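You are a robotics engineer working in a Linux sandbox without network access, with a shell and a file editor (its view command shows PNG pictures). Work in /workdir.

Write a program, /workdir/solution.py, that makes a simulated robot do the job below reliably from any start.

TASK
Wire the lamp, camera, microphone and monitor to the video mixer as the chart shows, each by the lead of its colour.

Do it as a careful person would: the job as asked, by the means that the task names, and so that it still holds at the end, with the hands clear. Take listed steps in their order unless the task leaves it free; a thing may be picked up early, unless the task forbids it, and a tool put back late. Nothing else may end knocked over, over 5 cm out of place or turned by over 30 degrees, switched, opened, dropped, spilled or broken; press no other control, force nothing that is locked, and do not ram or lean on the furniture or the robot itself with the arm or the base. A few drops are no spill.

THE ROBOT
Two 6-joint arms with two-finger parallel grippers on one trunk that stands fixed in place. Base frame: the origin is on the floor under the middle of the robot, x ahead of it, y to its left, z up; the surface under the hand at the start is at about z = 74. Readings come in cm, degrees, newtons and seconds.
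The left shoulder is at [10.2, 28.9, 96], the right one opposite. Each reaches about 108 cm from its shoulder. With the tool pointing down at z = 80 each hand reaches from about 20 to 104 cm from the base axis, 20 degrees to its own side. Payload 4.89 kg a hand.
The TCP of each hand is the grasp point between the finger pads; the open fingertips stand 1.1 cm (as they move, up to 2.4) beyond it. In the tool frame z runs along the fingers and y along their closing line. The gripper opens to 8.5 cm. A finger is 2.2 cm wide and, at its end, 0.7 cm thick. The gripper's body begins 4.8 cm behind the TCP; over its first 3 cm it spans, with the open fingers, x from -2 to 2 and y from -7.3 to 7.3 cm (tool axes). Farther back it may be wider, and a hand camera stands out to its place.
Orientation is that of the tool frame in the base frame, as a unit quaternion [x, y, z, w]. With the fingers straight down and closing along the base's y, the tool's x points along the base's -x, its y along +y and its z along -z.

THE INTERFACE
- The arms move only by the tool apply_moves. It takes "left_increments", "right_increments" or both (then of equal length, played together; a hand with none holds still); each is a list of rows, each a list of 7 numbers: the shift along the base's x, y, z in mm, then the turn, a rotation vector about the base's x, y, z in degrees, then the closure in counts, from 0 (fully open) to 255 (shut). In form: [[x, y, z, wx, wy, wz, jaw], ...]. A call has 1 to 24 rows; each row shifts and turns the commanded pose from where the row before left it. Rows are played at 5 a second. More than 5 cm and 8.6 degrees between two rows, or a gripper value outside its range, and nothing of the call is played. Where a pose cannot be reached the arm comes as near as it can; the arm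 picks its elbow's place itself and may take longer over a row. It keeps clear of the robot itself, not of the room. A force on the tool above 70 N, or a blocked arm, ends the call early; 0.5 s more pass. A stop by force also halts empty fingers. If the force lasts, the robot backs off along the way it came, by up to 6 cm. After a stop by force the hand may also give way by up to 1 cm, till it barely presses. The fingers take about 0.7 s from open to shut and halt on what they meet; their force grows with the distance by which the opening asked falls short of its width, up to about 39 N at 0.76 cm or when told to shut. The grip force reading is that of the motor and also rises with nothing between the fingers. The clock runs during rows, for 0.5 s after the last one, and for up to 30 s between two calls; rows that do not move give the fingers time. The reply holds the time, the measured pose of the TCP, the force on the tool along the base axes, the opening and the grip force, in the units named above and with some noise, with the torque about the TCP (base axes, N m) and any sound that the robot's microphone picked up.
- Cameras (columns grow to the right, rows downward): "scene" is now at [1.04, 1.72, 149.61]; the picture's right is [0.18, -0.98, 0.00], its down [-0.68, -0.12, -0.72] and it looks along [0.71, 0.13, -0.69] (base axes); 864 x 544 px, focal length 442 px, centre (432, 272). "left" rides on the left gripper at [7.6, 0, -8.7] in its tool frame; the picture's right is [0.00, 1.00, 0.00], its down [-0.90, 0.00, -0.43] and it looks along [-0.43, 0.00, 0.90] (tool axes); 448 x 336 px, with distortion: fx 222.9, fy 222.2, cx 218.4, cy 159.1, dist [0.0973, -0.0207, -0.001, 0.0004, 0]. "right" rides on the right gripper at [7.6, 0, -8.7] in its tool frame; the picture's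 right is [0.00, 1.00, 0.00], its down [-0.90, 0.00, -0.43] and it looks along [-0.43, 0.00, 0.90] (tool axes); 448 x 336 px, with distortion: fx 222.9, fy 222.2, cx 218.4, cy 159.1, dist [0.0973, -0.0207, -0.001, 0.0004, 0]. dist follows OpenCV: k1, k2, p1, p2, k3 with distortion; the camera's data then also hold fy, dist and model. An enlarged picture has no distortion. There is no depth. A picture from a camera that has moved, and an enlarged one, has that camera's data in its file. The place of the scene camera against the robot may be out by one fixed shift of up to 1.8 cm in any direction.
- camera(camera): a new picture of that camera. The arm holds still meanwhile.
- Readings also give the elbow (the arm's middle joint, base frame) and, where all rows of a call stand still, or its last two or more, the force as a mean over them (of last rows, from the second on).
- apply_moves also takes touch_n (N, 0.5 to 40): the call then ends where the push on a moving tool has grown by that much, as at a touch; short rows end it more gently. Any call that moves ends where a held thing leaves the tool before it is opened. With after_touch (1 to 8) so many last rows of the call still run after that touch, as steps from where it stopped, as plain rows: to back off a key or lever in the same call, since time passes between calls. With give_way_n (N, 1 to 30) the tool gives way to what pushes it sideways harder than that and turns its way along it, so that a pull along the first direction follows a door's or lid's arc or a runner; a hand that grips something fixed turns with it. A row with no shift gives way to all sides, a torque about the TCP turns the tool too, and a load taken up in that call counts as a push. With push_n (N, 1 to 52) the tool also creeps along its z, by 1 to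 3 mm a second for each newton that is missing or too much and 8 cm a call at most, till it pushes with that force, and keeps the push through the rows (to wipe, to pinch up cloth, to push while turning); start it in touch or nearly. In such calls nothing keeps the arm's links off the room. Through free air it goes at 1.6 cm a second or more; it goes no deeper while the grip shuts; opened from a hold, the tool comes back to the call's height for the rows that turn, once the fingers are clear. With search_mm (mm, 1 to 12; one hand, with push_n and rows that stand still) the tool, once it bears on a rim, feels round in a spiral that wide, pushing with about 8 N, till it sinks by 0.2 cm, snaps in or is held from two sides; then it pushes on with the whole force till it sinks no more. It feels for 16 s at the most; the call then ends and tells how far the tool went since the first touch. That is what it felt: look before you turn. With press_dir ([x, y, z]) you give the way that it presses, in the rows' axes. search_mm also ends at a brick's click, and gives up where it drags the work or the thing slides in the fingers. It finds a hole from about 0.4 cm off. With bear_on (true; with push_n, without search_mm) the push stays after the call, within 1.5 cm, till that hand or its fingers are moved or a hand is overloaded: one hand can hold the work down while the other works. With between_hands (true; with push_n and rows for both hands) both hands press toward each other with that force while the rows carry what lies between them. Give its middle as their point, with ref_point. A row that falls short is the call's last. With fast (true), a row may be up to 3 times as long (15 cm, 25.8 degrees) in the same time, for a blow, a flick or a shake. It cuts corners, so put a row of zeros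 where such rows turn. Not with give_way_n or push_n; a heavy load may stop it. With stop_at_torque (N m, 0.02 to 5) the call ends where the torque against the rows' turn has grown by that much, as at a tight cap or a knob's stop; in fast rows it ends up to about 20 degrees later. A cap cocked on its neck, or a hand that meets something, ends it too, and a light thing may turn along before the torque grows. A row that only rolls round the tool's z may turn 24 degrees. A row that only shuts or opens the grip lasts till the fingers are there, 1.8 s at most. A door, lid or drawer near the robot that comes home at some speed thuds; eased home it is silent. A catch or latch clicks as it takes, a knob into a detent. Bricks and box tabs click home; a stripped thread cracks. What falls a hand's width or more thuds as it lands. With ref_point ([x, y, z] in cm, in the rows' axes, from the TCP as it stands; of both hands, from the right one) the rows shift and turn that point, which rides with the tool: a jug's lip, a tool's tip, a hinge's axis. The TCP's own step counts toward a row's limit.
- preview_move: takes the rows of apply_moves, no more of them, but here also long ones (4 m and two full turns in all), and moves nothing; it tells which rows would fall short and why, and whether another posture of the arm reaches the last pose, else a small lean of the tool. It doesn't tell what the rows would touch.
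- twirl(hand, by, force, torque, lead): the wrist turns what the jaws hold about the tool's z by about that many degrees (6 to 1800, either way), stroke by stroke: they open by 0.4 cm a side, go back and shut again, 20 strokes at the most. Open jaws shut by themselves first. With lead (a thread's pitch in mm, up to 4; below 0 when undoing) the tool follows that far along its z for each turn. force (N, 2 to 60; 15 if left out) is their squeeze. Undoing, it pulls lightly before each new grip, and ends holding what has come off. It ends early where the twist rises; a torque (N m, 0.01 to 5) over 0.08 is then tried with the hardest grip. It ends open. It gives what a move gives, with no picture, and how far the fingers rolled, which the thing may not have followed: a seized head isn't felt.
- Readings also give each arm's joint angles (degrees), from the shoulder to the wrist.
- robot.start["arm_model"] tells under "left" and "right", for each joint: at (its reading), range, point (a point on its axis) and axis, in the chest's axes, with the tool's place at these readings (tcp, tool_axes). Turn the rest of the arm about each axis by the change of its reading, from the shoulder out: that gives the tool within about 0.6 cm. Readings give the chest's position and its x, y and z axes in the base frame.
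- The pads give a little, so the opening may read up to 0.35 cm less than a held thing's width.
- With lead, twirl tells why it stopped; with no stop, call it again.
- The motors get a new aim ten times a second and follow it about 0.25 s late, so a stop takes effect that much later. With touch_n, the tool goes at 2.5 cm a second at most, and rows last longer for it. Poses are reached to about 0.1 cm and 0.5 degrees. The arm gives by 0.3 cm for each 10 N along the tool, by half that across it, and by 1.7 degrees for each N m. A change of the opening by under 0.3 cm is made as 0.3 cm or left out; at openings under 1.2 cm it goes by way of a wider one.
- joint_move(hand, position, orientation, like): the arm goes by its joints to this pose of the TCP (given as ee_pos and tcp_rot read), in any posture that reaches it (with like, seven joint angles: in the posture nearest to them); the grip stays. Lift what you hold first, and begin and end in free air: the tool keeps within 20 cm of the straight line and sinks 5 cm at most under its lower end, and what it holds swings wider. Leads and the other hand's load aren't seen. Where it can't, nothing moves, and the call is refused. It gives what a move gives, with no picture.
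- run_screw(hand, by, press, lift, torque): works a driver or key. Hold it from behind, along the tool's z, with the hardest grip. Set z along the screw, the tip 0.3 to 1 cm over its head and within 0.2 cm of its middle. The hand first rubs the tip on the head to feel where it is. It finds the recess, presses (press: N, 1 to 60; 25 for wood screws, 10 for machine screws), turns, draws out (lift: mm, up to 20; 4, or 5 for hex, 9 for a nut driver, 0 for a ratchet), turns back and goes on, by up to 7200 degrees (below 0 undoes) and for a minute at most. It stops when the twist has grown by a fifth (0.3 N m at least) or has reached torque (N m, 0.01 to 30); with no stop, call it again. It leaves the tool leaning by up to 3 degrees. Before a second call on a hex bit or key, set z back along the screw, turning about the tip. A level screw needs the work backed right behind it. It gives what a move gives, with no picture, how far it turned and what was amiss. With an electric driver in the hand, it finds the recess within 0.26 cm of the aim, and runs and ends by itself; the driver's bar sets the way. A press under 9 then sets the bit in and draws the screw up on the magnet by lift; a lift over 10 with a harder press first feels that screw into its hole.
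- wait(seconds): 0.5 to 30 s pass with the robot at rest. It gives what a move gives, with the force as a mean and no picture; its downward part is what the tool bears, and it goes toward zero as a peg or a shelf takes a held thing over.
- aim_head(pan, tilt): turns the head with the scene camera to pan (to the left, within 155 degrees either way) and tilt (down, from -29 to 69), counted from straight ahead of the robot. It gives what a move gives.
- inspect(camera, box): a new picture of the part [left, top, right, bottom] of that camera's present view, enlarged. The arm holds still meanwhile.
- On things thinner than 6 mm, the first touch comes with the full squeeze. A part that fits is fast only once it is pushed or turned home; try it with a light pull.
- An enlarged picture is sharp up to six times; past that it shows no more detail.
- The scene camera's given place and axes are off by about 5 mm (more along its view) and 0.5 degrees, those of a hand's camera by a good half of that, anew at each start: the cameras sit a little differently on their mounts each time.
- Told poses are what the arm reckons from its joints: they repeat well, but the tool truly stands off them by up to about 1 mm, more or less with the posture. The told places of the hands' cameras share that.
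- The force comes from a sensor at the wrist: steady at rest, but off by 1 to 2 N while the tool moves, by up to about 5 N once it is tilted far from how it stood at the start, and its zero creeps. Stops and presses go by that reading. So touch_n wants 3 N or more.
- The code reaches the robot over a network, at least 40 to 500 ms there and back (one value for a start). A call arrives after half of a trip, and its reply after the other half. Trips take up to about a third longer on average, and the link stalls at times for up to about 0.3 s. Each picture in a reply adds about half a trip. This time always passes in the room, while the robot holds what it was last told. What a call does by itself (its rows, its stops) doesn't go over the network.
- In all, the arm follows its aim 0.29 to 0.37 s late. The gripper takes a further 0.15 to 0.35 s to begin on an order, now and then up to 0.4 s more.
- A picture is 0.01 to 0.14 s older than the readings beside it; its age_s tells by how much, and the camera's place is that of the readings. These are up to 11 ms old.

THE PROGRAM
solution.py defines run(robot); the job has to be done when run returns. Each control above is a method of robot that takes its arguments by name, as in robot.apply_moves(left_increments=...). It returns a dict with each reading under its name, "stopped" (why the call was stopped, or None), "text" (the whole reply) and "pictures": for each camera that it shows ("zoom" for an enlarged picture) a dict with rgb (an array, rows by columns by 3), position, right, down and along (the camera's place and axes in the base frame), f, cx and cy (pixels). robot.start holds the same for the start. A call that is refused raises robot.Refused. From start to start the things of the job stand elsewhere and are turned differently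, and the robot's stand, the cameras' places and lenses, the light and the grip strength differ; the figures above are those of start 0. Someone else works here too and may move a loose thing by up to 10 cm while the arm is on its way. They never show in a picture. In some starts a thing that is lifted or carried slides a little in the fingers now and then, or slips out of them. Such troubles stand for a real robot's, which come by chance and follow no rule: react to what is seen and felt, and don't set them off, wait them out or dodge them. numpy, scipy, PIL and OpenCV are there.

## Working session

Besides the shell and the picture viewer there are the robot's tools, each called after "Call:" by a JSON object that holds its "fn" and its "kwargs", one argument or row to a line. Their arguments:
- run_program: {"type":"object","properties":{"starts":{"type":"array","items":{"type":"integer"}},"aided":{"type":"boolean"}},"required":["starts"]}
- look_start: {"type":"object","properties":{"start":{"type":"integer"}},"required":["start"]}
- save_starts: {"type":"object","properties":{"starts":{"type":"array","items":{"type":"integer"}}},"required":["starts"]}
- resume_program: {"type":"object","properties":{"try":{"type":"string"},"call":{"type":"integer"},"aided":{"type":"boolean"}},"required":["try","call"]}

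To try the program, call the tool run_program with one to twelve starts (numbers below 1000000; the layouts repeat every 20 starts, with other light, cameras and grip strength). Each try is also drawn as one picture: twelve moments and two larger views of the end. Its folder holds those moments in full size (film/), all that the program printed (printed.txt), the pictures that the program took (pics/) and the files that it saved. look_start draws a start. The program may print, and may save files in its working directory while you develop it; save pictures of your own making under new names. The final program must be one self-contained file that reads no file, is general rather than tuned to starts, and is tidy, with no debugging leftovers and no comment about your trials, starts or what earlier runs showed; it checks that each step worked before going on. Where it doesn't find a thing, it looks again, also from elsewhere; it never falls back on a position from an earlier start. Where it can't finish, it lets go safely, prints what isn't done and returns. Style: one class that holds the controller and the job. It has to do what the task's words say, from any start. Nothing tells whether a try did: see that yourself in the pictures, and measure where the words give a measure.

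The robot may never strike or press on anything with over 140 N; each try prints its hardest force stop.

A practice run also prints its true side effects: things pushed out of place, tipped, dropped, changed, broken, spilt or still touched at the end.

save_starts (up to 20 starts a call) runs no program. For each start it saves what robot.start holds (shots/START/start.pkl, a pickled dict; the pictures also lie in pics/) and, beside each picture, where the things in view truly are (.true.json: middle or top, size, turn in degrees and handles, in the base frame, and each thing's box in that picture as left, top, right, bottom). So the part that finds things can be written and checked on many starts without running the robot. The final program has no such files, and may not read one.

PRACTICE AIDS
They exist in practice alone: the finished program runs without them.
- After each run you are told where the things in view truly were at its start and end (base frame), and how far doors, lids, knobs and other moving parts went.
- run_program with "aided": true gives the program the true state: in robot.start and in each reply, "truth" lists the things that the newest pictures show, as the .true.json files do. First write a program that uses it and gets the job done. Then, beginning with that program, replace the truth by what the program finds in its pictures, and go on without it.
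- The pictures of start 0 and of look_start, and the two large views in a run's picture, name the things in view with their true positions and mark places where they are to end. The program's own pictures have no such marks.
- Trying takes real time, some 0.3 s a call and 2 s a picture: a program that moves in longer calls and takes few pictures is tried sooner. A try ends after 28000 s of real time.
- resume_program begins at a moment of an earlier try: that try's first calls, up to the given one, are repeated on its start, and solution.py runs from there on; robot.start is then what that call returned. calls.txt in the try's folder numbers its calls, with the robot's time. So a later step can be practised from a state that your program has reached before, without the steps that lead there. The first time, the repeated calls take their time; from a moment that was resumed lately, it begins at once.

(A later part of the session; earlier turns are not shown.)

```bash
cd /workdir && cat src/f_job.py | sed -n 1,300p
```

```text
# ---------------------------------------------------------------- the job

class Wiring:
    """Looks at the table, does the next thing that is needed, and looks again, till all is plugged in."""

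    GRID_CORNER, GRID_CELL, GRID_SIZE = np.array([110.0, 75.0]), 0.125, (1120, 640)
    LEAD_SPAN, DRAG_LIFT, PATIENCE, MOST_STEPS = 31.0, 1.8, 11, 60

    def __init__(self, robot):
        self.robot = robot
        self.reading = robot.start
        self.table = 74.0
        self.aim, self.commanded, self.opening, self.cameras, self.mounts = {}, {}, {}, {}, {}
        for hand in SIDES:
            position, axes = self.commanded[hand] = self.measured(hand)
            picture = robot.start["pictures"][hand]
            self.cameras[hand] = make_view(picture, (picture["position"] - position) @ axes, told_axes(picture) @ axes)
            self.mounts[hand] = np.eye(3), np.zeros(3)
            self.aim[hand] = np.array([*position, 0, 0, 0])
            self.opening[hand] = FULL_OPENING
        self.oriented, self.scene_error, self.glare = False, np.zeros(6), Counter()
        self.things = {thing.word: thing for thing in (CHART, MIXER, *DEVICES)}
        self.marks = {word: thing.marks for word, thing in self.things.items()}
        self.poses, self.colours, self.ports = {}, {}, {}
        self.leads, self.room = {}, None
        self.held = dict.fromkeys(SIDES)
        self.home, self.unpinned, self.attempts = {}, set(), []
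        self.setbacks, self.shifts, self.tugs, self.freeings = Counter(), Counter(), Counter(), Counter()
        self.sounds = []
        self.dice = np.random.default_rng(0)

    # ------------------------------------------------------------ moving

    def measured(self, hand):
        return (np.array(self.reading[hand + "_ee_pos"], float),
                Rotation.from_quat(self.reading[hand + "_tcp_rot"]).as_matrix())

    def force(self, hand):
        return np.array(self.reading[hand + "_force"], float)

    def move(self, hand, *poses, pace=4.0, rest=0, pressing=False, **options):
        """Takes the hand through the poses; False if a touch ended the move. A pressing hand may fall short."""
        path = list(stepped([self.aim[hand], *poses], pace, 7.5))
        path += [path[-1] if path else self.aim[hand]] * rest
        for first in range(0, len(path), 24):
            part, rows = [self.aim[hand], *path[first:first + 24]], []
            position, axes = self.commanded[hand]
            for pose in part[1:]:
                turn = Rotation.from_matrix(tool_axes(pose) @ axes.T).as_rotvec(degrees=True)
                turn *= min(1, 8.5 / (length(turn) + 1e-9))
                shift = (pose[:3] - position) * min(1, max(4.9, pace) / (length(pose[:3] - position) + 1e-9))
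                rows.append([*(shift * 10).tolist(), *turn.tolist(), jaw_counts(self.opening[hand])])
                position, axes = position + shift, Rotation.from_rotvec(turn, degrees=True).as_matrix() @ axes
            self.reading = self.robot.apply_moves(**{hand + "_increments": rows}, **options)
            self.sounds += [line for line in self.reading["text"].splitlines() if line.startswith("heard")]
            stopped = self.reading["stopped"]
            reached, reached_axes = self.commanded[hand] = self.measured(hand)
            if stopped:
                self.commanded[OTHER[hand]] = self.measured(OTHER[hand])
                self.aim[OTHER[hand]] = np.append(self.measured(OTHER[hand])[0], self.aim[OTHER[hand]][3:])
            if stopped or (length(reached - position) > 1.5 and not pressing):
                self.aim[hand] = min(stepped(part, 0.05, 0.5), key=lambda p: length(p[:3] - reached)
                                     + 5 * np.linalg.norm(tool_axes(p) - reached_axes))
                if stopped and "as was asked" in stopped:
                    return False
                raise RuntimeError(stopped or f"the {hand} hand fell short")
            self.aim[hand] = part[-1]
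            if pressing:
                self.commanded[hand] = position, axes
        return True

    def set_jaw(self, hand, opening):
        self.opening[hand] = opening
        self.move(hand, rest=2)
        return self.reading[hand + "_grip_width"]

    def obstacles(self):
        """The poses and boxes of the things and of the plugs that stand in them."""
        boxes = {word: list(self.things[word].boxes) for word in self.poses}
        for word, in_mixer in self.home:
            half, out, port = self.things[word].plug.width / 2, BODY_LENGTH + SLEEVE_LENGTH, self.ports[word]
            if in_mixer:
                boxes["MIXER"].append(((-0.6, -port - half, 0), (0.6, -port + half, out)))
            else:
                boxes[word].append(((-out, -half, -0.6), (0, half, 0.6)))
        return [(self.poses[word], np.array(boxes[word])) for word in boxes]

    def clearance(self, hand, poses, opening, enough=-np.inf):
        """The least gap between the arm, with what it holds, and anything else on the way through the poses."""
        least, last_roll, obstacles = np.inf, None, self.obstacles()
        other = arm_balls(OTHER[hand], self.aim[OTHER[hand]], round(self.opening[OTHER[hand]]))
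        for pose in (poses[0], *stepped(poses, 2.0, 12)):
            arm = arm_balls(hand, pose, round(opening))
            if arm is None or abs(arm[1]) > 173 or (last_roll is not None and abs(arm[1] - last_roll) > 90):
                return -np.inf
            balls, last_roll = arm
            over_table = np.min(balls[4:, 2] - balls[4:, 3]) - self.table
            if hold := self.held[hand]:
                load = pose[:3] + (hold.place + np.outer((0, 2), hold.axes[:, 0])) @ tool_axes(pose).T
                balls = np.vstack([balls, np.column_stack([load, (1.2, 0.9)])])
            least = min(least, over_table, *(box_gap(balls, *obstacle) for obstacle in obstacles),
                        ball_gap(balls, other[0]) - 2 if other else np.inf)
            if least < enough:
                break
        return least

    def route(self, hand, start, goal, opening, heights):
        """Poses that lead clear of everything from start to goal, or None."""
        need = min(2.0, *(self.clearance(hand, [pose], opening) - 0.15 for pose in (start, goal)))
        if need == -np.inf:
            return None
        ways = []
        for height, first, second in product(heights, (0, 5, 11), (0, 5, 11)):
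            a, b = (shifted(pose, (-back, 0, max(0, self.table + height - pose[2])))
                    for pose, back in ((start, first), (goal, second)))
            top, halfway = max(a[2], b[2]), (a[3:] + b[3:]) / 2
            for detour, corner in enumerate((a, [*a[:3], *b[3:]], [*b[:3], *a[3:]],
                                             [a[0], b[1], top, *halfway], [b[0], a[1], top, *halfway])):
                way = np.array([start, a, corner, b, goal])
                way = way[np.append(True, length(np.diff(way, axis=0)) > 1e-6)]
                ways.append((length(np.diff(way[:, :3], axis=0)).sum() + detour, len(ways), list(way)))
        for need, (_, _, way) in product(sorted({need, min(need, 0.4)}, reverse=True), sorted(ways)):
            if self.clearance(hand, way, opening, need) >= need:
                return way[1:]
        return None

    def travel(self, hand, goal, opening=None, heights=(14, 20, 26)):
        """Takes an empty hand to goal, over the leads and around the things."""
        opening = self.opening[hand] if opening is None else opening
        way = self.route(hand, self.aim[hand], goal, max(opening, self.opening[hand]), heights)
        if way is None:
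            raise RuntimeError(f"no clear way for the {hand} hand")
        self.opening[hand] = opening
        self.move(hand, *way, rest=1)

    def park(self, *hands):
        """Takes hands out of the scene camera's view; one that is hemmed in goes after the other."""
        hands = hands or sorted(SIDES, key=lambda hand: self.aim[hand][0])
        for attempt, hand in product(range(4), hands):
            if length(self.aim[hand] - PARKED[hand]) > 0.1:
                with suppress(RuntimeError if attempt < 3 else ()):
                    if attempt > 1:
                        self.move(hand, shifted(self.aim[hand], (-2, 0, 3)), pace=1.0, touch_n=8)
                    self.travel(hand, PARKED[hand], heights=(20, 26, 34))

    # ------------------------------------------------------------ looking

    def look(self, camera, points, span=0):
        """An enlarged view of a point or several, at least span across; a hand's view also holds the tool's frame."""
        lens, points = self.cameras[camera], np.atleast_2d(points)
        if camera in SIDES:
            points = (points - self.aim[camera][:3]) @ tool_axes(self.aim[camera])
        size, pixels = np.array(lens.white.shape[::-1]), project(lens, points)
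        share = span * lens.f / ((points[0] - lens.position) @ lens.axes[2]) / size[0]
        half = size / 2 * np.clip(max(share, *np.ptp(pixels, axis=0) / size), 1 / 6, 0.95)
        middle = np.clip((pixels.min(axis=0) + pixels.max(axis=0)) / 2, half, size - half)
        box = [int(round(v)) for v in (*(middle - half), *(middle + half))]
        picture = self.robot.inspect(camera=camera, box=box)["pictures"]["zoom"]
        if camera == "scene":
            turn = Rotation.from_rotvec(self.scene_error[3:], degrees=True).as_matrix()
            return make_view(picture, picture["position"] + self.scene_error[:3], told_axes(picture) @ turn)
        turn, shift = self.mounts[camera]
        axes = told_axes(picture).T @ lens.axes
        place = (lens.position - shift) @ turn
        view = make_view(picture, picture["position"] + axes @ (place - lens.position), lens.axes @ turn @ axes.T)
        view.tool = picture["position"] - axes @ lens.position, axes
        return view

    def search(self, word, views, xs, ys):
        """Looks for a thing around the given places in scene views."""
        thing = self.things[word]
        guesses = [np.array(guess) for guess in product(xs, ys, [self.table + thing.height], range(-35, 36, 5))]

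        def before_chart(place):
            chart = self.poses["CHART"]
            ahead, aside, _ = (place - chart[:3]) @ about_z(chart[3])
            return ahead < -10 or abs(aside) > 24

        pose, likeness = find_face(views, thing, thing.marks, guesses, thing.cell, 9,
                                   lambda place: thing is CHART or before_chart(place))
        self.note('search', word, pose, likeness)  #DEV
        if likeness > (0.8 if thing is MIXER else 0.64):
            self.poses[word] = pose
            return True
        return False

    def turn_head(self, pan):
        """Aims the scene camera, and tells how bright the table before the robot then shows."""
        self.robot.aim_head(pan=pan, tilt=47)
        picture = self.robot.camera(camera="scene")["pictures"]["scene"]
        view = self.cameras["scene"] = make_view(picture, picture["position"], told_axes(picture))
        patch = np.array(list(product(range(54, 62), range(-10, 20), [self.table])))
        return np.median(sample(view.rgb[..., 1], project(view, patch)))

    def find_things(self):
        """Finds the chart, the mixer and the devices. More of the bright arm in its view dims the scene camera."""
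        for aside in (0, 12, -12):
            for pan in (10, 17, 24):
                if self.turn_head(pan + aside / 2) < 195:
                    break
            if not self.colours:
                view = self.look("scene", np.array([100, 3 + aside, self.table + 18]), 75)
                if self.search("CHART", [view], range(88, 121, 8), range(aside - 21, aside + 28, 16)):
                    self.read_chart(view)
            if self.colours:
                views = [self.look("scene", np.array([80, y + aside, self.table + 4]), 58) for y in (35, 6, -22)]
                for word in self.things.keys() - self.poses.keys():
                    self.search(word, views, range(66, 99, 4), range(aside - 34, aside + 48, 16))
                if len(self.poses) == len(self.things):
                    return
        raise RuntimeError("not found: " + ", ".join(sorted(self.things.keys() - self.poses.keys()) or ["CHART"]))

    def read_words(self, view, word, mark, words, places, cell):
        """Which of the places on a face bears each word, or None if one is illegible."""
        face = Record(slope=self.things[word].slope, ink=1)
        likeness = np.array([[match_marks(view, face, (mark(w, place),), self.poses[word], cell, 4 * cell)[0]
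                              for place in places] for w in words])
        rows, columns = linear_sum_assignment(-likeness)
        self.note('words', word, columns, likeness[rows, columns])  #DEV
        return [places[k] for k in columns] if likeness[rows, columns].min() > 0.5 else None

    def read_chart(self, view):
        """Takes each device's colour from the line that leaves its box on the chart."""
        pose = self.poses["CHART"]
        places = self.read_words(view, "CHART", lambda word, place: label(word, place, 0.0, 2.3, 7.3),
                                 [device.title for device in DEVICES], CHART_PLACES, 0.13)
        right, up = face_axes(CHART, pose)
        colours = []
        for place in places or ():
            patch = rectify(view, view.rgb, pose[:3] + right * (place - 1) - up * 2.8, right, -up, (20, 15), 0.1)
            colours.append(max(COLOURS, key=lambda colour: colour_map(patch, colour).sum()))
        if len(set(colours)) == len(DEVICES):
            self.colours = {device.word: colour for device, colour in zip(DEVICES, colours)}

    def hands_for(self, place):
        return sorted(SIDES, key=lambda hand: -SIDES[hand] * (place[1] - 2))

    def calibrate_hand(self, hand):
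        """Learns how a hand's camera sits on its mount from the open pads, seen against the table."""
        views = []
        for back, aside in ((22, 16), (20, 11), (24, 6), (22, 1), (26, 13)):
            place = self.poses["MIXER"][:3] + (-back, SIDES[hand] * aside, 10)
            self.travel(hand, np.array([*place, 0, -12, 0]), FULL_OPENING)
            view = self.look(hand, place, 14)
            views.append(reframed(view, *view.tool))
            if len(views) < 3:
                continue
            turn, shift, score = fit_mount(views, self.reading[hand + "_grip_width"])
            self.note('mount', hand, shift, score, Rotation.from_matrix(turn).magnitude() * 57.3)  #DEV
            if score > 0.27 and length(shift) < 2:
                self.mounts[hand] = turn, shift
                self.glare[hand] = ramp(np.percentile(view.rgb[..., 2], 70), 180, 240)
                self.note('glare', hand, self.glare[hand], np.percentile(view.rgb, 70, axis=(0, 1)))  #DEV
                return
        raise RuntimeError(f"the {hand} camera does not show the fingers clearly")

    def close_views(self, hand, word):
        """Views of a thing's printed face from an empty hand, each from another place."""
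        pose = self.poses[word]
        if word == "MIXER":
            stands = (-7, 0, 13, 0, 15), (-12, 0, 12, 0, 32), (-3, 0, 15, 0, 0), (-8, 5, 14, -25, 20)
        else:
            stands = ((-6, 0, 7, 0, 20), (-6, 2, 8, -15, 20), (-6, -2, 8, 15, 20), (-7, 4, 9, -25, 20),
                      (-7, -4, 9, 25, 20), (-10, 0, 10, 0, 25), (-14, 0, 15, 0, 25))
        for *offset, turn, lean in stands:
            stand = np.array([*(pose[:3] + about_z(pose[3]) @ offset), pose[3] + turn, lean, 0])
            if self.clearance(hand, [stand], FULL_OPENING) > 2.5:
                self.travel(hand, stand, FULL_OPENING)
                yield self.look(hand, pose[:3], 26 if word == "MIXER" else 15)

    def sight(self, hand, word):
        """Measures a thing's pose from near by."""
        thing, marks = self.things[word], self.marks[word]
        for view in self.close_views(hand, word):
            guesses = [self.poses[word] + (0, 0, 0, turn) for turn in (0, -3, 3)]
            pose, likeness = find_face([view], thing, marks, guesses, 0.13, 3.5)
            if pose is not None:
                pose, likeness = fit_face([view], thing, marks, pose, 0.06)
                self.note('sight', word, pose, pose - self.poses[word], likeness)  #DEV
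            if likeness > (0.45 if thing is MIXER else 0.6):
                self.poses[word] = pose
                return
        raise RuntimeError(f"the {word} is not where it was seen")

    def read_mixer(self, hand):
        """Reads the names of the mixer's ports; the spacing of its print gives the table's height."""
        words = [device.word for device in DEVICES]
        for view in self.close_views(hand, "MIXER"):
            pose, likeness = find_face([view], MIXER, MIXER.marks, [self.poses["MIXER"]], MIXER.cell, 5)
            if likeness < 0.6:
                continue
            self.poses["MIXER"] = fit_face([view], MIXER, MIXER.marks, pose, 0.12, (1, 1, 1, 1))[0]
            places = self.read_words(view, "MIXER", port_label, words, PORT_PLACES, 0.07)
            if places:
                self.ports = dict(zip(words, places))
                marks = tuple(mark for device, place in zip(DEVICES, places)
                              for mark in (port_label(device.word, place), socket_mark(device.plug, place)))
                pose, likeness = fit_face([view], MIXER, marks, self.poses["MIXER"], 0.06, (1, 1, 1, 1))
                self.note('mixer', pose, likeness)  #DEV
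                if likeness > 0.6:
```

```bash
cd /workdir && sed -n 300,540p src/f_job.py; cat x_push.py; cat build.py; diff src_046/g_act.py src/g_act.py | head -150
```

```text
                if likeness > 0.6:
                    self.marks["MIXER"], self.poses["MIXER"], self.table = marks, pose, pose[2] - MIXER.height
                    return
        raise RuntimeError("the mixer's ports are not legible")

    def get_bearings(self):
        """Finds everything, calibrates the hands' cameras, and brings the scene camera in line with them."""
        self.park()
        self.poses, self.colours, self.ports = {}, {}, {}
        self.find_things()
        eye = self.cameras["scene"].position
        rays = {word: unit(pose[:3] - eye) for word, pose in self.poses.items() if word != "CHART"}
        for hand in SIDES:
            self.calibrate_hand(hand)
            if not self.ports:
                self.read_mixer(hand)
            for device in sorted(DEVICES, key=lambda d: abs(self.poses[d.word][1])):
                if self.hands_for(self.poses[device.word])[0] == hand:
                    self.poses[device.word][2] = self.table + device.height
                    self.sight(hand, device.word)
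            self.park(hand)

        def misfit(error):
            turn = Rotation.from_rotvec(error[3:], degrees=True).as_matrix()
            misses = [unit(self.poses[word][:3] - eye - error[:3]) - ray @ turn for word, ray in rays.items()]
            return np.concatenate([np.ravel(misses) / 0.001, error[:3] / 1.2, error[3:] / 0.5])

        self.oriented, self.scene_error = True, least_squares(misfit, np.zeros(6)).x
        self.note('scene', self.scene_error, misfit(self.scene_error))  #DEV

    # ------------------------------------------------------------ surveying the leads

    def cells(self, points):
        return (self.GRID_CORNER - np.asarray(points)[..., :2])[..., ::-1] / self.GRID_CELL

    def cell_value(self, grid, place):
        return ndimage.map_coordinates(grid, self.cells(place).T[::-1, None], order=0)[0]

    def places(self, rows, columns):
        return self.GRID_CORNER - np.stack([rows, columns], axis=-1) * self.GRID_CELL

    def from_above(self, view, image):
        corner = np.append(self.GRID_CORNER, self.table + 0.3)
        return rectify(view, image, corner, -heading(90), -heading(0), self.GRID_SIZE, self.GRID_CELL,
                       cv2.BORDER_CONSTANT)

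    def socket(self, word, in_mixer):
        """The place of a lead's socket, and the direction into it."""
        pose = self.poses["MIXER" if in_mixer else word]
        if in_mixer:
            return pose[:3] - heading(pose[3] + 90) * self.ports[word], -UP
        return pose[:3].copy(), heading(pose[3])

    def filled_sockets(self, word):
        return [self.socket(word, in_mixer)[0] for in_mixer in (False, True) if (word, in_mixer) in self.home]

    def survey(self):
        """Updates where the things, the loose plugs and the cables are, and which plugs are still in."""
        self.park()
        row = np.array([self.poses[device.word] for device in DEVICES])
        xs, ys = row[:, 0].mean() + np.array([-31, 9]), np.linspace(row[:, 1].max() + 20, row[:, 1].min() - 17, 4)
        views = [self.look("scene", list(product(xs, (left + 2, right - 2), [self.table])))
                 for left, right in zip(ys, ys[1:])]
        for thing in (MIXER, *DEVICES):
            self.track(thing, views)
        wood = np.max([self.from_above(view, wood_map(view.rgb)) for view in views], axis=0)
        self.leads = {word: Record(map=self.lead_map(views, colour)) for word, colour in self.colours.items()}
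        cables = np.max([lead.map for lead in self.leads.values()], axis=0)
        wood = cv2.morphologyEx(np.uint8(np.maximum(wood, cables) > 0.5), cv2.MORPH_CLOSE, np.ones((15, 15)))
        parts, _ = ndimage.label(cv2.morphologyEx(wood, cv2.MORPH_OPEN, np.ones((15, 15))))
        self.room = ndimage.distance_transform_edt(parts == 1 + np.argmax(np.bincount(parts.ravel(), minlength=2)[1:]))
        self.room *= self.GRID_CELL
        for word, lead in self.leads.items():
            lead.others = np.max([other.map for other in self.leads.values() if other is not lead], axis=0)
            lead.clear = ndimage.distance_transform_edt(lead.others < 0.4) * self.GRID_CELL
            seated = self.seated_plugs(word, views)
            lead.plugs = self.loose_plugs(word, views, seated)
            lead.ends = list(self.loose_ends(word))
            lead.pinned_by = [] if word in self.unpinned or len(seated) == 2 else self.pinning_things(word, seated)
            self.note('lead', word, lead.plugs, [(e.covered, e.crowded) for e in lead.ends], lead.pinned_by)  #DEV
        self.dump(views)  #DEV

    def track(self, thing, views):
        """Follows a thing that has been pushed or moved."""
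        pose, marks = self.poses[thing.word], self.marks[thing.word]
        likeness, place, view = max(((*match_marks(v, thing, marks, pose, 0.13, 1.0), v) for v in views),
                                    key=lambda found: found[0])
        if likeness < 0.55:
            self.search(thing.word, views, pose[0] + np.arange(-8, 9, 4), pose[1] + np.array([-7, 7]))
        elif length(place - pose[:3]) > 0.3:
            self.poses[thing.word] = np.append(slide_to_height(view, place, pose[2]), pose[3])
        if likeness < 0.6 or length(place - pose[:3]) > 0.3: self.note('track', thing.word, likeness, self.poses[thing.word] - pose)  #DEV

    def lead_map(self, views, colour):
        """A colour as seen from above, without what is too thin or too broad to be a lead."""
        seen = np.max([self.from_above(view, cv2.morphologyEx(colour_map(view.rgb, colour), cv2.MORPH_OPEN, disc(3)))
                       for view in views], axis=0)
        broad = cv2.erode(np.uint8(cv2.blur(seen, (5, 5)) > 0.25), disc(31))
        return seen * (cv2.dilate(broad, np.ones((43, 43))) == 0)

    def seated_plugs(self, word, views):
        """Checks that a lead's plugs still stand in their sockets; where those show in the view from above."""
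        seated = []
        for in_mixer in (False, True):
            if seat := self.home.get((word, in_mixer)):
                place, inward = self.socket(word, in_mixer)
                seat.gap = self.seated_gap(word, in_mixer, most_central(views, place))
                if seat.gap is None:
                    del self.home[word, in_mixer]
                else:
                    seated.append(slide_to_height(views[0], place - inward * BODY_LENGTH / 2, self.table + 0.3))
        return seated

    def seated_gap(self, word, in_mixer, view):
        """By how much a plug stands proud of its socket, or None if it is gone. Other cables may hide its edges."""
        name, kind, colour = "MIXER" if in_mixer else word, self.things[word].plug, self.colours[word]
        face, _ = fit_face([view], self.things[name], self.marks[name][::2], self.poses[name], 0.1, (1, 1, 0, 0))
        place, inward = self.socket(word, in_mixer)
        place += np.clip((face - self.poses[name])[:3], -0.4, 0.4)
        home = np.array([*(place - inward * BODY_LENGTH / 2), face[3], 90 * in_mixer])
        view = cropped(view, home[:3], 70)
        gaps = []
        for colours in ((colour,), COLOURS):
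            fits = [fit_plug([view], colours, kind, shifted(home, -gap * inward), [[*0.2 * inward, 0, 0]], (3, 1.5))
                    for gap in (0, 0.6)]
            gaps.append((home - max(fits, key=lambda fit: fit[1])[0])[:3] @ inward)
        gap = np.clip(min(gaps), 0, kind.tip)
        inside = np.array(list(product(np.linspace(-1.3, 1.3, 7), np.linspace(-0.42, 0.42, 5) * kind.width, (-0.45, 0.45))))
        pixels = project(view, home[:3] - gap * inward + inside @ plug_axes(home).T)
        own, covered = (np.mean(sample(colour_map(view.rgb, *colours), pixels) > 0.3) for colours in ((colour,), COLOURS))
        if gap > 0.15 or own < 0.7: self.note('seated?', word, in_mixer, gaps, own, covered)  #DEV
        return gap if own > 0.35 and covered > 0.68 else None

    def loose_plugs(self, word, views, seated):
        """The poses of a lead's plugs that lie on the table; a flat one on its edge looks like a round one."""
        lead, kind, colour, found = self.leads[word], self.things[word].plug, self.colours[word], []
        bulk = cv2.GaussianBlur(lead.map, (0, 0), 0.6 / self.GRID_CELL)
        rows, columns = np.nonzero((bulk > 0.42) & (bulk == cv2.dilate(bulk, np.ones((21, 21)))))
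        for k in np.argsort(-bulk[rows, columns])[:6 * (len(seated) < 2)]:
            place = np.append(self.places(rows[k], columns[k]), self.table + 0.3)
            if any(length(place - spot) < 2.5 for spot in seated) or self.depth_behind_fronts(place) > 6:
                continue
            view = most_central(views, place)
            place = slide_to_height(view, place, self.table + BODY_THICKNESS / 2)
            view = cropped(view, place, 70)
            star = np.array([[place + heading(a) * r for r in (1.2, 1.6, 2.0, -1.2, -1.6, -2.0)] for a in range(0, 180, 10)])
            axis = 10 * np.argmax(sample(colour_map(view.rgb, colour), project(view, star)).sum(axis=1))
            shapes = [(kind, turn) for turn in range(0, 360, 45 if kind is FLAT else 180)]
            shapes += [(BARREL, turn) for turn in (0, 180) if kind is FLAT]
            fits = [fit_plug([view], [colour], shape, [*place, axis + turn, 0], (0.2, 0.2, 0, 10, 0), (3, 1.5))
                    for shape, turn in shapes]
            pose, score = max(fits, key=lambda fit: fit[1] + 0.15 * self.tail_evidence(view, word, fit[0]))
            if score < 0.42: self.note('weak plug', word, pose, score)  #DEV
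            if score > 0.27 and all(length(pose[:3] - other[:3]) > 1.1 for _, other in found):
                found.append((score, pose))
        return [pose for _, pose in sorted(found, key=lambda f: -f[0])[:2 - len(seated)]]

    def tail_evidence(self, view, word, plug):
        """How much more of the lead's colour there is at the cable's end of a plug than at its tip."""
        ends = plug[:3] + np.outer((-2.2, -2.6, -3.0, 2.2, 2.6, 3.0), heading(plug[3]))
        tint = sample(colour_map(view.rgb, self.colours[word]), project(view, ends))
        return tint[:3].mean() - tint[3:].mean()

    def depth_behind_fronts(self, place):
        """How far a place lies behind the front of the thing that is nearest to it sideways."""
        thing = min((MIXER, *DEVICES), key=lambda t: abs(self.poses[t.word][1] - place[1]) - t.boxes[0, 1, 1])
        return place[0] - self.poses[thing.word][0] - thing.boxes[0, 0, 0]

    def traced(self, lead, plug):
        """Points 1 cm apart from a loose plug's middle along its cable, as far as that can be followed."""
        support = cv2.GaussianBlur(np.maximum(lead.map, 0.4 * lead.others), (0, 0), 1.2)
        turns = np.radians(range(-70, 71, 10))
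        paths = np.array([[plug[:2] - back * heading(plug[3])[:2] for back in range(3)]])
        scores, best = np.zeros(1), (0, paths[0])
        while scores[0] > best[0] - 2 and paths.shape[1] <= LEAD_LENGTH:
            angles = np.radians(bearing((paths[:, -1] - paths[:, -2]).T))[:, None] + turns
            steps = np.stack([np.cos(angles), np.sin(angles)], axis=-1).reshape(-1, 1, 2)
            scores = np.ravel(scores[:, None] - 0.35 - 0.3 * turns ** 2)
            paths = np.repeat(paths, len(turns), axis=0)
            fresh = length(paths - paths[:, -1:] - steps).min(axis=1) > 0.65
            scores += fresh * sample(support, self.cells(paths[:, -1:] + steps * [[0.5], [1]])).mean(axis=1)
            kept = np.argsort(-scores)[:150]
            paths, scores = np.hstack([paths, paths[:, -1:] + steps])[kept], scores[kept]
            best = max(best, (scores[0], paths[0]), key=lambda found: found[0])
        return best[1]

    def loose_ends(self, word):
        """For each loose plug: its cable, how far along that another lead first lies on it, and if it is crowded."""
        lead = self.leads[word]
        for plug in lead.plugs:
            trace = self.traced(lead, plug)
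            cells = self.cells(np.linspace(trace[:-1], trace[1:], 8, endpoint=False, axis=1))
            covered = np.any((sample(lead.map, cells) < 0.25) & (sample(lead.others, cells) > 0.5), axis=1)
            far_end = [other for other in (*lead.plugs, *self.filled_sockets(word), trace[-1]) if other is not plug][0]
            yield Record(plug=plug, cable=completed(trace, far_end), crowded=self.crowded(word, plug),
                         attempts=self.attempts_at(word, plug),
                         covered=np.argmax(covered) if covered.any() else None)

    def attempts_at(self, word, place):
        """How often the fingers have gone for a lead at this place already."""
        return sum(other == word and length(spot - place[:2]) < 2 for other, spot in self.attempts)

    def crowded(self, word, plug):
        """Whether a cable lies on a plug or where the fingers would come down."""
        lead, kind = self.leads[word], self.things[word].plug
        patch = np.array(list(product(np.arange(-1.2, 1.5, 0.2), np.linspace(-1, 1, 21) * (kind.width / 2 + 1.1), [0])))
        cells = self.cells(plug[:3] + patch @ plug_axes(plug).T)
        body = [slide_to_height(self.cameras["scene"], corner, self.table + 0.3)
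                for corner in np.vstack(kind.solids[:2]) @ plug_axes(plug).T + plug[:3]]
        hull = cv2.convexHull(np.float32(self.cells(body)))
        beside = np.array([cv2.pointPolygonTest(hull, tuple(cell), True) * self.GRID_CELL < -0.25 for cell in cells])
        return np.sum((sample(lead.others, cells) > 0.4) | (beside & (sample(lead.map, cells) > 0.4))) > 5

    def piece_at(self, parts, place):
        """The number of the labelled piece that fills most of a place's surroundings, or 0."""
        column, row = self.cells(place).astype(int)
        near = parts[max(0, row - 8):row + 9, max(0, column - 8):column + 9]
        return np.argmax(np.bincount(near[near > 0], minlength=1))

    def pinning_things(self, word, seated):
        """The things that stand on a lead: they lie between where its cable vanishes and where it returns."""
        lead = self.leads[word]
        own = np.uint8(lead.map > 0.35)
        crossings = cv2.dilate(own, disc(29)) & cv2.dilate(np.uint8(lead.others > 0.35), disc(7))
        parts, _ = ndimage.label(cv2.dilate(own, disc(5)) | crossings)
        ends = [self.piece_at(parts, end) for end in (*lead.plugs, *seated)]
        pieces = set(ends) - {0}
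        if len(pieces) < 2:
            if np.count_nonzero(ends) == 2:
                self.unpinned.add(word)
            return []
        cables = [self.places(*np.nonzero(own & (parts == piece))) for piece in pieces]
        lead.vanishing = np.array([cable[np.argmax(cable[:, 0])] for cable in cables])
        pinning = []
        for thing in (MIXER, *DEVICES):
            pose, (low, high) = self.poses[thing.word], thing.boxes[0]
            depth, aside = ((lead.vanishing - pose[:2]) @ about_z(pose[3])[:2, :2] - (low[0], 0)).T
            if depth.max() > -0.8 and aside.min() < high[1] - 1.2 and aside.max() > low[1] + 1.2:
                pinning.append(thing.word)
        return pinning if min(map(self.depth_behind_fronts, lead.vanishing)) > -3 else []

def work(self):
    self.reading = self.robot.start; hand = 'right'; p, a = self.commanded[hand] = self.measured(hand); self.opening[hand] = 0
    place, inward = self.socket('MONITOR', False)
    self.aim[hand] = np.array([*p, self.poses['MONITOR'][3], 20.3, 0])
    self.note('result', self.push_in(hand, shifted(self.aim[hand], 0.4 * inward), place, inward, 0.9))
    self.let_go(hand, 5 * UP)
Wiring.work = work
"""build.py [final] | [stop=N] [state=path]"""
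import sys,glob,zlib
src='\n'.join(open(f).read() for f in sorted(glob.glob('/workdir/src/*.py'))).replace('\n\n\n    # ---','\n\n    # ---')
a=dict(x.split('=') for x in sys.argv[1:] if '=' in x)
if 'final' in sys.argv: out=''.join(l for l in src.splitlines(True) if not l.rstrip().endswith('#DEV'))
else:
    st=zlib.compress(open(a['state'],'rb').read()) if 'state' in a else None
    out=src+f"\nSTOP={a.get('stop',0)}\nCALL={int(a['state'][-8:-4]) if st else 0}\nSTATE={st!r}\n"+open('/workdir/dev.py').read()+(open(a['extra']).read() if 'extra' in a else '')
open('/workdir/solution.py','w').write(out); compile(out,'s','exec')
119,120c119
<         self.let_go(hand, UP)
<         self.shake_off(hand)
---
>         self.leave_lying(hand)
122c121
<     def let_go(self, hand, away):
---
>     def let_go(self, hand, retreat):
125c124,133
<         self.move(hand, shifted(self.aim[hand], 5 * away), pace=1.0)
---
>         self.move(hand, shifted(self.aim[hand], retreat), pace=1.0)
> 
>     def leave_lying(self, hand):
>         """Lets go and rises, opening wider on the way so that no plug stays wedged between the fingers."""
>         self.let_go(hand, 1.5 * UP)
>         above = shifted(self.aim[hand], 3.5 * UP)
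>         if self.clearance(hand, [self.aim[hand], above], 5) > 0.3:
>             self.set_jaw(hand, 5)
>         self.move(hand, above, pace=1.0)
>         self.shake_off(hand)
183,187c191,202
<         """Pushes the plug from mouth till it snaps home: elsewhere if it meets the rim, tilted if it jams."""
<         across = tool_axes(mouth)[:, 1]
<         for a, b in ((0, 0), (0, 2), (0, -2), (0, 4), (0, -4), (1.6, 0), (-1.6, 0), (0, 6), (0, -6)):
<             for tilt in np.copysign(1, b) * np.array((0, 5, -5, 10)):
<                 start = shifted(tilted(mouth, place, tilt), 0.1 * (a * across + b * np.cross(inward, across)))
---
>         """Pushes the plug from mouth till it snaps home: elsewhere if it meets the rim, tilted if it jams further in.
> 
>         The tilts make up for a plug that has pivoted in the fingers, mostly the way its cable's weight turns it.
>         """
>         across, depths = tool_axes(mouth)[:, 1], []
>         for a, b in ((0, 0), (0, -2), (0, 2), (1.6, 0), (-1.6, 0), (0, 4), (0, -4), (0, 6), (0, -6)):
>             sense = np.sign(b) or (1 if inward[2] else -1)
>             for tilt in (0, 7, -7, 14):
>                 start = shifted(tilted(mouth, place, sense * (tilt + 2 * max(0, abs(b) - 2))),
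>                                 0.1 * (a * across + b * np.cross(inward, across)))
>                 if depths and self.clearance(hand, [start], 2) < -0.5:
>                     continue
189c204
<                 self.note('try', a, b, tilt)  #DEV
---
>                 self.note('try', a, b, sense * tilt)  #DEV
192c207
<                 sunk = (self.measured(hand)[0] - start[:3]) @ inward
---
>                 depths.append((self.measured(hand)[0] - start[:3]) @ inward)
194c209
<                 if sunk > tip + 0.2:
---
>                 if depths[-1] > tip + 0.2:
196c211
<                 if sunk < 0.45:
---
>                 if not tilt and depths[-1] < min(0.1 * len(depths), *depths) + 0.13:
216c231
<             on_rim = sunk < 0.2 or (sunk < 0.45 and sunk - depths[-2] < 0.03)
---
>             on_rim = sunk < 0.2 or (sunk < 0.45 and sunk - depths[-2] < 0.07)
258c273
<         self.let_go(hand, -tool_axes(mouth)[:, 2])
---
>         self.let_go(hand, -5 * tool_axes(mouth)[:, 2])
280c295
<             self.let_go(hand, away)
---
>             self.let_go(hand, 5 * away)
327c342
<             cost = self.connection_cost(word, in_mixer, end, end.cable) + 5 * max(end.crowded, end.attempts)
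---
>             cost = self.connection_cost(word, in_mixer, end, end.cable) + 5 * end.crowded + end.attempts * (3 + 2 * end.attempts)
401,405c416,431
<     def drag(self, hand, goal, lift=DRAG_LIFT, topple=False):
<         """Draws what the hand holds to goal, over the other leads, or as far as it follows lightly."""
<         self.move(hand, shifted(self.aim[hand], self.DRAG_LIFT * UP), pace=1.0)
<         self.move(hand, shifted(goal, lift * UP), pace=1.5, touch_n=4.5)
<         rest = shifted(self.aim[hand], UP * (goal[2] - self.aim[hand][2]))
---
>     def pull(self, hand, goal):
>         """Takes a held lead toward goal bit by bit; False if it gets taut or begins to drag something along."""
>         self.move(hand, rest=3)
>         free, strains = self.force(hand), [0.0]
>         for pose in stepped([self.aim[hand], goal], 0.7, 7):
>             self.move(hand, pose, pace=0.4)
>             strains.append(length(self.force(hand) - free))
>             if strains[-1] > 7 or min(strains[-2:]) > 3.8:
>                 self.note('strains', np.array(strains).round(1))  #DEV
>                 return False
>         self.note('strain', max(strains))  #DEV
>         return True
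> 
>     def lower(self, hand, height, topple=False):
>         """Puts what the hand holds down where it is, aslant if it is to topple."""
>         rest = shifted(self.aim[hand], UP * (height - self.aim[hand][2]))
410c436,437
<         """Drags a plug elsewhere; a flat one that stands on its edge is laid on its face."""
---
>         """Drags a plug elsewhere, as far as it follows lightly; a flat one on its edge is laid on its face."""
>         hand = grip.hand
413c440,442
<         self.drag(grip.hand, goal, topple=self.held[grip.hand].width < self.things[word].plug.width - 0.3)
---
>         self.move(hand, shifted(self.aim[hand], self.DRAG_LIFT * UP), pace=1.0)
>         self.move(hand, shifted(goal, self.DRAG_LIFT * UP), pace=1.5, touch_n=4.5)
>         self.lower(hand, goal[2], topple=self.held[hand].width < self.things[word].plug.width - 0.3)
452c481
<         if self.tugs[word] >= 5 or end is None or (only_stranded and not self.stranded(end)):
---
>         if self.tugs[word] >= 7 or end is None or (only_stranded and not self.stranded(end)):
484c513,515
<         self.drag(hand, goal, lift)
---
>         self.move(hand, shifted(self.aim[hand], self.DRAG_LIFT * UP), pace=1.0)
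>         self.pull(hand, shifted(goal, lift * UP))
>         self.lower(hand, goal[2])
548c579
<                 came = self.move(hand, shifted(grip_pose(grip, spot, self.table), lift * UP), pace=1.0, touch_n=9)
---
>                 came = self.pull(hand, shifted(grip_pose(grip, spot, self.table), lift * UP))
597,598c628
<                         self.let_go(hand, UP)
<                         self.shake_off(hand)
---
>                         self.leave_lying(hand)
```

```bash
cd /workdir && cat src/e_arm.py src/d_kit.py; python sh.py 046_start447 | head -60
```

```text
# ---------------------------------------------------------------- the arms
# A hand's pose is (x, y, z, yaw, lean, spin): the fingers point down, swung toward yaw by lean.
# Without spin the hand's camera is on the side away from yaw. Yaw and spin count on past a full turn.

SIDES = {"left": 1, "right": -1}
OTHER = {"left": "right", "right": "left"}
PARKED = {"left": np.array([38.0, 58, 103, 0, 0, 0]), "right": np.array([38.0, -56, 103, 0, 0, 0])}
FULL_OPENING, PAD_REACH, PAD_HALF_WIDTH = 8.5, 2.4, 1.1
STIFFNESS, OVER_CABLES = 33.0, 0.55

# A grip on a lying plug: the hand's camera is toward the tip or the cable, its body leans toward the cable,
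# the fingers end floor above the table and are turned off the plug's line by skew. Roll is for plugging in.
Grip = namedtuple("Grip", "hand toward_tip lean floor skew roll", defaults=(0.15, 0, 0))


def tool_axes(pose):
    return about_z(pose[3]) @ about_y(-pose[4]) @ about_z(pose[5]) @ np.diag([-1.0, 1, -1])


def shifted(pose, shift):
    return np.concatenate([pose[:3] + shift, pose[3:]])


def rolled(pose, angle):
    """The pose, turned about the level line along its yaw."""
    axes = Rotation.from_rotvec(heading(pose[3]) * angle, degrees=True).as_matrix() @ tool_axes(pose)
    yaw, lean = pose[3] + wrap(bearing(axes[:, 2]) - pose[3]), np.degrees(np.arccos(-axes[2, 2]))
    return np.array([*pose[:3], yaw, lean, -bearing(axes[2] * (-1, 1, 1))])


def tilted(pose, point, angle):
    """The pose with its lean changed by angle, about a point."""
    turned = pose + (0, 0, 0, 0, angle, 0)
    turned[:3] = point + tool_axes(turned) @ tool_axes(pose).T @ (pose[:3] - point)
    return turned


def jaw_counts(opening):
    return int(np.clip(round(253 - opening * 253 / FULL_OPENING), 0, 255)) if opening else 255


def stepped(poses, shift, turn):
    """The way from the first pose through the others, in steps of at most shift and turn."""
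    for a, b in zip(poses, poses[1:]):
        yaw, lean, spin = (b - a)[3:]
        swing = abs(yaw + spin) + abs(spin) * np.radians(max(abs(a[4]), abs(b[4])))
        count = max(1, int(np.ceil(max(length((b - a)[:3]) / shift, np.hypot(swing, lean) / turn))))
        yield from (a + (b - a) * (k + 1) / count for k in range(count))


@lru_cache(maxsize=None)
def hand_balls(opening):
    """Balls (x, y, z, radius) in the tool frame that cover the hand; the first four are the fingertips."""
    half = opening / 2
    tips = [(x, side * (half + 0.3), 1.85 - half ** 2 / 14, 0.58) for x in (-0.55, 0.55) for side in (-1, 1)]
    sided = [(0, half + 0.6, -0.2, 1.1), (0, half + 1.0, -2.2, 1.7), (0, 3 + half / 2, -4.8, 2.1),
             *((x, 5.4 + half / 5, -6.3 - half / 2, 1.1) for x in (-0.6, 0.6)), (0, 3, -8, 2.3), (8.1, 1.1, -9.8, 2.4)]
    middle = [(0, 0, -6.5, 2.2), (-4.2, 0, -10, 2.2), *((0, 0, -z, 4.3) for z in (12, 16, 20)),
              (0, 0, -24, 5), (0, 0, -27, 4.5)]
    return np.array(tips + middle + sided + [(x, -y, z, r) for x, y, z, r in sided], float)


def arm_balls(hand, pose, opening):
    """Balls that cover the hand and forearm at a pose, and the wrist's roll; None where it is out of reach."""
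    side, axes = SIDES[hand], tool_axes(pose)
    shoulder, wrist = np.array([6.0, 42.0 * side, 96.0]), pose[:3] - 24.21 * axes[:, 2]
    spread = length((wrist - shoulder)[:2])
    if spread < 22:
        return None
    ahead = heading(bearing(wrist - shoulder) + side * np.degrees(np.arcsin(13.39 / spread)))
    across = np.cross(UP, ahead)
    if abs(axes[:, 2] @ across) > 0.9:
        return None
    link = unit(np.cross(axes[:, 2], across))
    knuckle = wrist - 10 * link + 12.7 * side * across
    out, rise = (knuckle - shoulder) @ ahead, (knuckle - shoulder)[2]
    span = np.hypot(out, rise)
    if not 22 < span < 80.8:
        return None
    raised = np.arctan2(rise, out) + np.arccos((span ** 2 + 42.5 ** 2 - 39.2 ** 2) / (2 * span * 42.5))
    elbow = shoulder + 42.5 * (np.cos(raised) * ahead + np.sin(raised) * UP)
    links = np.vstack([knuckle + np.outer((-12.7, -6.3, 0, 4.5), side * across), np.linspace(knuckle, elbow, 7)[1:]])
    radii = (5.6, 5.8, 6.4, 6.4, 6.0, 5.6, 5.6, 5.6, 5.6, 5.6)
    balls = hand_balls(opening).copy()
    balls[:, :3] = balls[:, :3] @ axes.T + pose[:3]
    roll = np.degrees(np.arctan2(-axes[:, 0] @ np.cross(link, axes[:, 2]), -axes[:, 0] @ link))
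    return np.vstack([balls, np.column_stack([links, radii])]), roll


def unwound(hand, pose):
    """The same pose with its yaw counted so that the wrist stays within its range."""
    straight = bearing(pose[:2] - (6, 42 * SIDES[hand])) + 12 * SIDES[hand]
    arm = arm_balls(hand, pose, 0)
    turns = round((pose[3] + pose[5] - straight - (arm[1] if arm else 0)) / 360)
    return pose - (0, 0, 0, 360 * turns, 0, 0)


def box_gap(balls, pose, boxes):
    local = ((balls[:, :3] - pose[:3]) @ about_z(pose[3]))[:, None]
    outside = np.maximum(np.maximum(boxes[:, 0] - local, local - boxes[:, 1]), 0)
    return np.min(length(outside) - balls[:, 3:])


def ball_gap(some, others):
    return np.min(length(some[:, None, :3] - others[:, :3]) - some[:, 3:] - others[:, 3])


def grip_play(grip):
    """By how much the fingers must open wider than the plug."""
    return 0.8 + 4.5 * np.sin(np.radians(grip.skew)) ** 2


def grip_pose(grip, plug, table):
    """The hand's pose with its fingertips on the middle of a plug."""
    yaw, lean = plug[3] + grip.skew, grip.lean - plug[4]
    c, s = np.cos(np.radians(lean)), np.sin(np.radians(lean))
    place = plug[:3] - PAD_REACH * s * heading(yaw)
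    height = max(table, plug[2] - 0.8) + grip.floor + PAD_REACH * c + PAD_HALF_WIDTH * abs(s)
    if grip.toward_tip:
        yaw, lean = yaw + 180, -lean
    pose = unwound(grip.hand, np.array([*place[:2], height, yaw, lean, 0]))
    arm = arm_balls(grip.hand, pose, 0)
    if arm:
        pose[3] -= 1.1 * (arm[1] - np.clip(arm[1], -171, 171))
    return pose


def fingertip(pose, direction):
    """From the TCP, the part of the shut fingers that lies farthest in a direction."""
    points = np.vstack([pad[pad[:, 2] > 0] for pad in pad_solids(0)]) + (0, 0, PAD_REACH - 1.15)
    points = points @ tool_axes(pose).T
    reach = points @ unit(direction)
    return points[reach > reach.max() - 0.05].mean(axis=0)

# ---------------------------------------------------------------- the kit

def describe_plug(width, tip_size, socket):
    solids = plug_solids(width, tip_size)
    boxes = np.array([(solid.min(axis=0), solid.max(axis=0)) for solid in solids])
    return Record(width=width, tip=tip_size[0], solids=solids, boxes=boxes, socket=socket)


FLAT = describe_plug(2.1, (0.9, 1.4, 0.45), ("slot", (1.61, 0.65)))
BARREL = describe_plug(1.2, (1.0, 0.55, 0.55), ("ring", 0.74))
JACK = describe_plug(1.2, (1.4, 0.35, 0.35), ("ring", 0.54))


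def socket_mark(plug, right=0.0):
    return plug.socket[0], right, 0.0, plug.socket[1]


def port_label(word, right):
    return label(word, right, -2.32, 1.1, 3.52)


def describe_device(word, title, plug, depth, width, lever, *tops):
    return Record(word=word, title=title, plug=plug, slope=90, ink=1, height=3.0, cell=0.13,
                  tipping=np.array([lever, (0.5, 0, 0), (1.5, 0, 0.6)]),
                  marks=(label(word, -0.02, 2.12, 1.52, 8.0), socket_mark(plug)),
                  boxes=np.array([((0, -width / 2, -3), (depth, width / 2, 3.2)), *tops]))


# A thing's frame has x pointing into it and its origin in the socket (the mixer's middle one), at height
# over the table. Boxes are (low, high) corners, the base first. Tipping gives the place, the press and the
# stroke with which a fingertip rocks the thing onto its rear feet.
DEVICES = (
    describe_device("LAMP", "LAMP", BARREL, 11, 8, (4.5, 0, 16.0), ((4.3, -5, 3.2), (7.0, 5, 17.5))),
    describe_device("CAMERA", "CAMERA", FLAT, 12, 10, (2.5, -1.1, 10.0),
                    ((2.5, -4, 3.2), (7, 1.8, 11.2)), ((4.6, 2, 3.2), (7, 5.6, 12)),
                    ((6, -5.6, 3.2), (11.4, 5.6, 13))),
    describe_device("MIC", "MICROPHONE", JACK, 11, 8, (3.45, 0, 14.5), ((3.45, -2.1, 3.2), (7.55, 2.1, 17))),
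    describe_device("MONITOR", "MONITOR", FLAT, 11, 10, (4.65, 0, 13.8), ((4.65, -7.5, 3.2), (6.4, 7.5, 15))),
)
PORT_PLACES = (-8.0, -4.0, 0.0, 4.0, 8.0)
MIXER = Record(word="MIXER", slope=0, ink=1, height=4.8, cell=0.25,
               tipping=np.array([(8.85, 0, 0), (0.2, 0, -2.4), (0.85, 0, -0.1)]),
               marks=tuple(("block", right, 4.97, (2.43, 2.25)) for right in PORT_PLACES),
               boxes=np.array([((-3.7, -10.5, -4.8), (9.3, 10.5, 0))]))
CHART_PLACES = (-14.25, -4.75, 4.75, 14.25)
CHART = Record(word="CHART", slope=78, ink=-1, height=23.5, cell=0.25,
               marks=tuple(("block", right, 0.0, (8.3, 4.55)) for right in CHART_PLACES),
               boxes=np.array([((-5, -21, -23.5), (8, 21, -11)), ((-2.4, -21, -11), (8, 21, 8))]))



35 free MIC  68,-1@181 lT -20 0.20 0 
81 connect MIC F 64,-15@209 rF 20 0.15 0 +
114 connect MON F 55,-39@182 rF 20 0.15 0 (.43:17)(.16:10)(.42:17)(.14:11)(.18:10)(1.32:22) !the plug did not go in
175 shift LAM  67,36@151 > 59,43@-40 lT 0 0.20 0 
195 connect CAM F 64,16@176 lF 20 0.15 0 (1.37:22) !the plug did not go in
237 connect LAM F 59,43@145 lF 20 0.15 0 +
266 shift CAM  65,30@136 > 58,42@-60 lT 0 0.20 0 
286 connect MON F 52,-26@196 rF 20 0.15 0 (.30:12)(.05:12)(.29:18)(.06:17)(.07:13)(.12:10)(.08:13)(.09:13)(.07:13) !the plug did not go in
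346 connect MON F 58,-36@224 rF 20 0.15 0 +
376 shift LAM  59,24@112 > 58,32@-80 lT 0 0.20 0 
396 connect CAM F 58,42@118 lF 20 0.15 0 +
425 connect LAM T 59,30@112 lT 34 0.15 0 +
458 shift CAM  59,11@226 > 63,34@-100 lT 0 0.55 0 
478 connect MON T 51,-25@266 rT 34 0.15 0 +
512 connect MIC T 53,-1@207 rT 34 0.15 0 +
546 connect CAM T 63,33@495 lT 34 0.15 0 (.05:11)(.29:12)(.05:8)(.32:14)(.06:12)(.04:10)(.07:11)(.05:9)(.03:9) !the plug did not go in
611 shift CAM  64,32@176 > 59,32@0 lT 0 0.55 0 
631 connect CAM T 59,32@189 lT 34 0.15 0  !the fingers closed to 2.39 cm on the blue plug
652 shift CAM  59,32@191 > 55,25@60 lT 0 0.55 0 
672 connect CAM T 55,25@241 lT 34 0.15 0 (.04:11)(.05:9)(.05:10)(.04:9)(.03:11)(.04:10)(.03:10)(.04:11)(.05:10) !the plug did not go in
733 shift CAM  55,25@242 > 59,2@100 lT 0 0.55 0 
753 connect CAM T 60,2@309 rT 34 0.15 0  !the fingers closed to 1.22 cm on the blue plug
774 shift CAM  60,2@320 > 61,-2@100 lT 0 0.55 0 
795 connect CAM T 59,-2@321 rT 34 0.15 0 (.15:10)(.05:10)(.07:11)(.04:10)(.02:10)(.17:8)+
```

```bash
cd /workdir && grep -n "" runs/046_start447/log.txt | sed -n '/^.*0282/,+40p' | cut -c1-260 | head -70; ls runs | tail -5; cat runs/056*/log.txt | cut -c1-200 | head -60
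```

```text
052_start448
053_start448
054_start447
055_start448
056_start447
283 t573 try 0 0 0
286 t577 miss 0.30:4 0.38:11 0.38:16 [-16.4 -0.9 2] [0 0.01 -0.26]
288 t580 try 0 0 -7
289 t582 miss 0.08:14 [-13.7 0 2.5] [0 0 0]
291 t585 try 0 0 7
293 t588 miss 0.35:5 0.37:13 [-12.7 -0.6 1.3] [-0 -0.02 -0.13]
295 t591 try 0 0 -14
296 t593 miss 0.08:12 [-11.5 0.6 1] [0 0 0]
298 t596 try 0 -2 0
300 t598 miss 0.33:5 0.36:11 [-11.2 0 3.3] [-0 -0.01 -0.13]
302 t601 try 0 -2 -7
304 t604 miss 0.31:7 0.34:12 [-11.6 -1.9 4.1] [-0 -0.03 -0.13]
306 t607 try 0 -2 7
308 t610 miss 0.31:5 0.33:9 [-9.5 -0.9 3.1] [-0 -0 -0.11]
310 t613 try 0 -2 -14
312 t616 miss 0.28:6 0.30:12 [-12.5 -1.8 5.3] [0 0.01 -0.13]
314 t619 try 0 2 0
315 t621 miss 0.12:11 [-11.2 0 1.1] [0 0 0]
317 t624 try 1.60 0 0
318 t625 miss 0.20:11 [-11.5 -3.5 1.5] [0 0 0]
320 t628 try -1.60 0 0
322 t631 miss 0.36:5 0.40:9 [-8.8 0.8 0.9] [0 0.01 -0.13]
324 t634 try -1.60 0 -7
326 t637 miss 0.31:5 0.38:12 [-11.7 0.9 1.5] [0 0.03 -0.13]
328 t640 try -1.60 0 7
330 t643 miss 0.33:5 0.38:12 [-11.7 -0.3 3.3] [0 0.01 -0.1]
332 t646 try -1.60 0 -14
334 t649 miss 0.31:6 0.34:11 [-11.4 1.5 3.8] [0 0.04 -0.13]
336 t652 try 0 4 0
337 t654 miss 0.19:13 [-12.9 -1.6 3] [0 0 0]
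339 t657 try 0 -4 0
340 t658 miss 0.16:8 [-8.3 -1.2 1.7] [0 0 0]
342 t662 try 0 6 0
343 t663 miss 0.14:13 [-12.6 -2.7 2.9] [0 0 0]
345 t667 try 0 -6 0
346 t668 miss 0.13:12 [-12.2 -1.9 3] [0 0 0]
347 t670 result False
```

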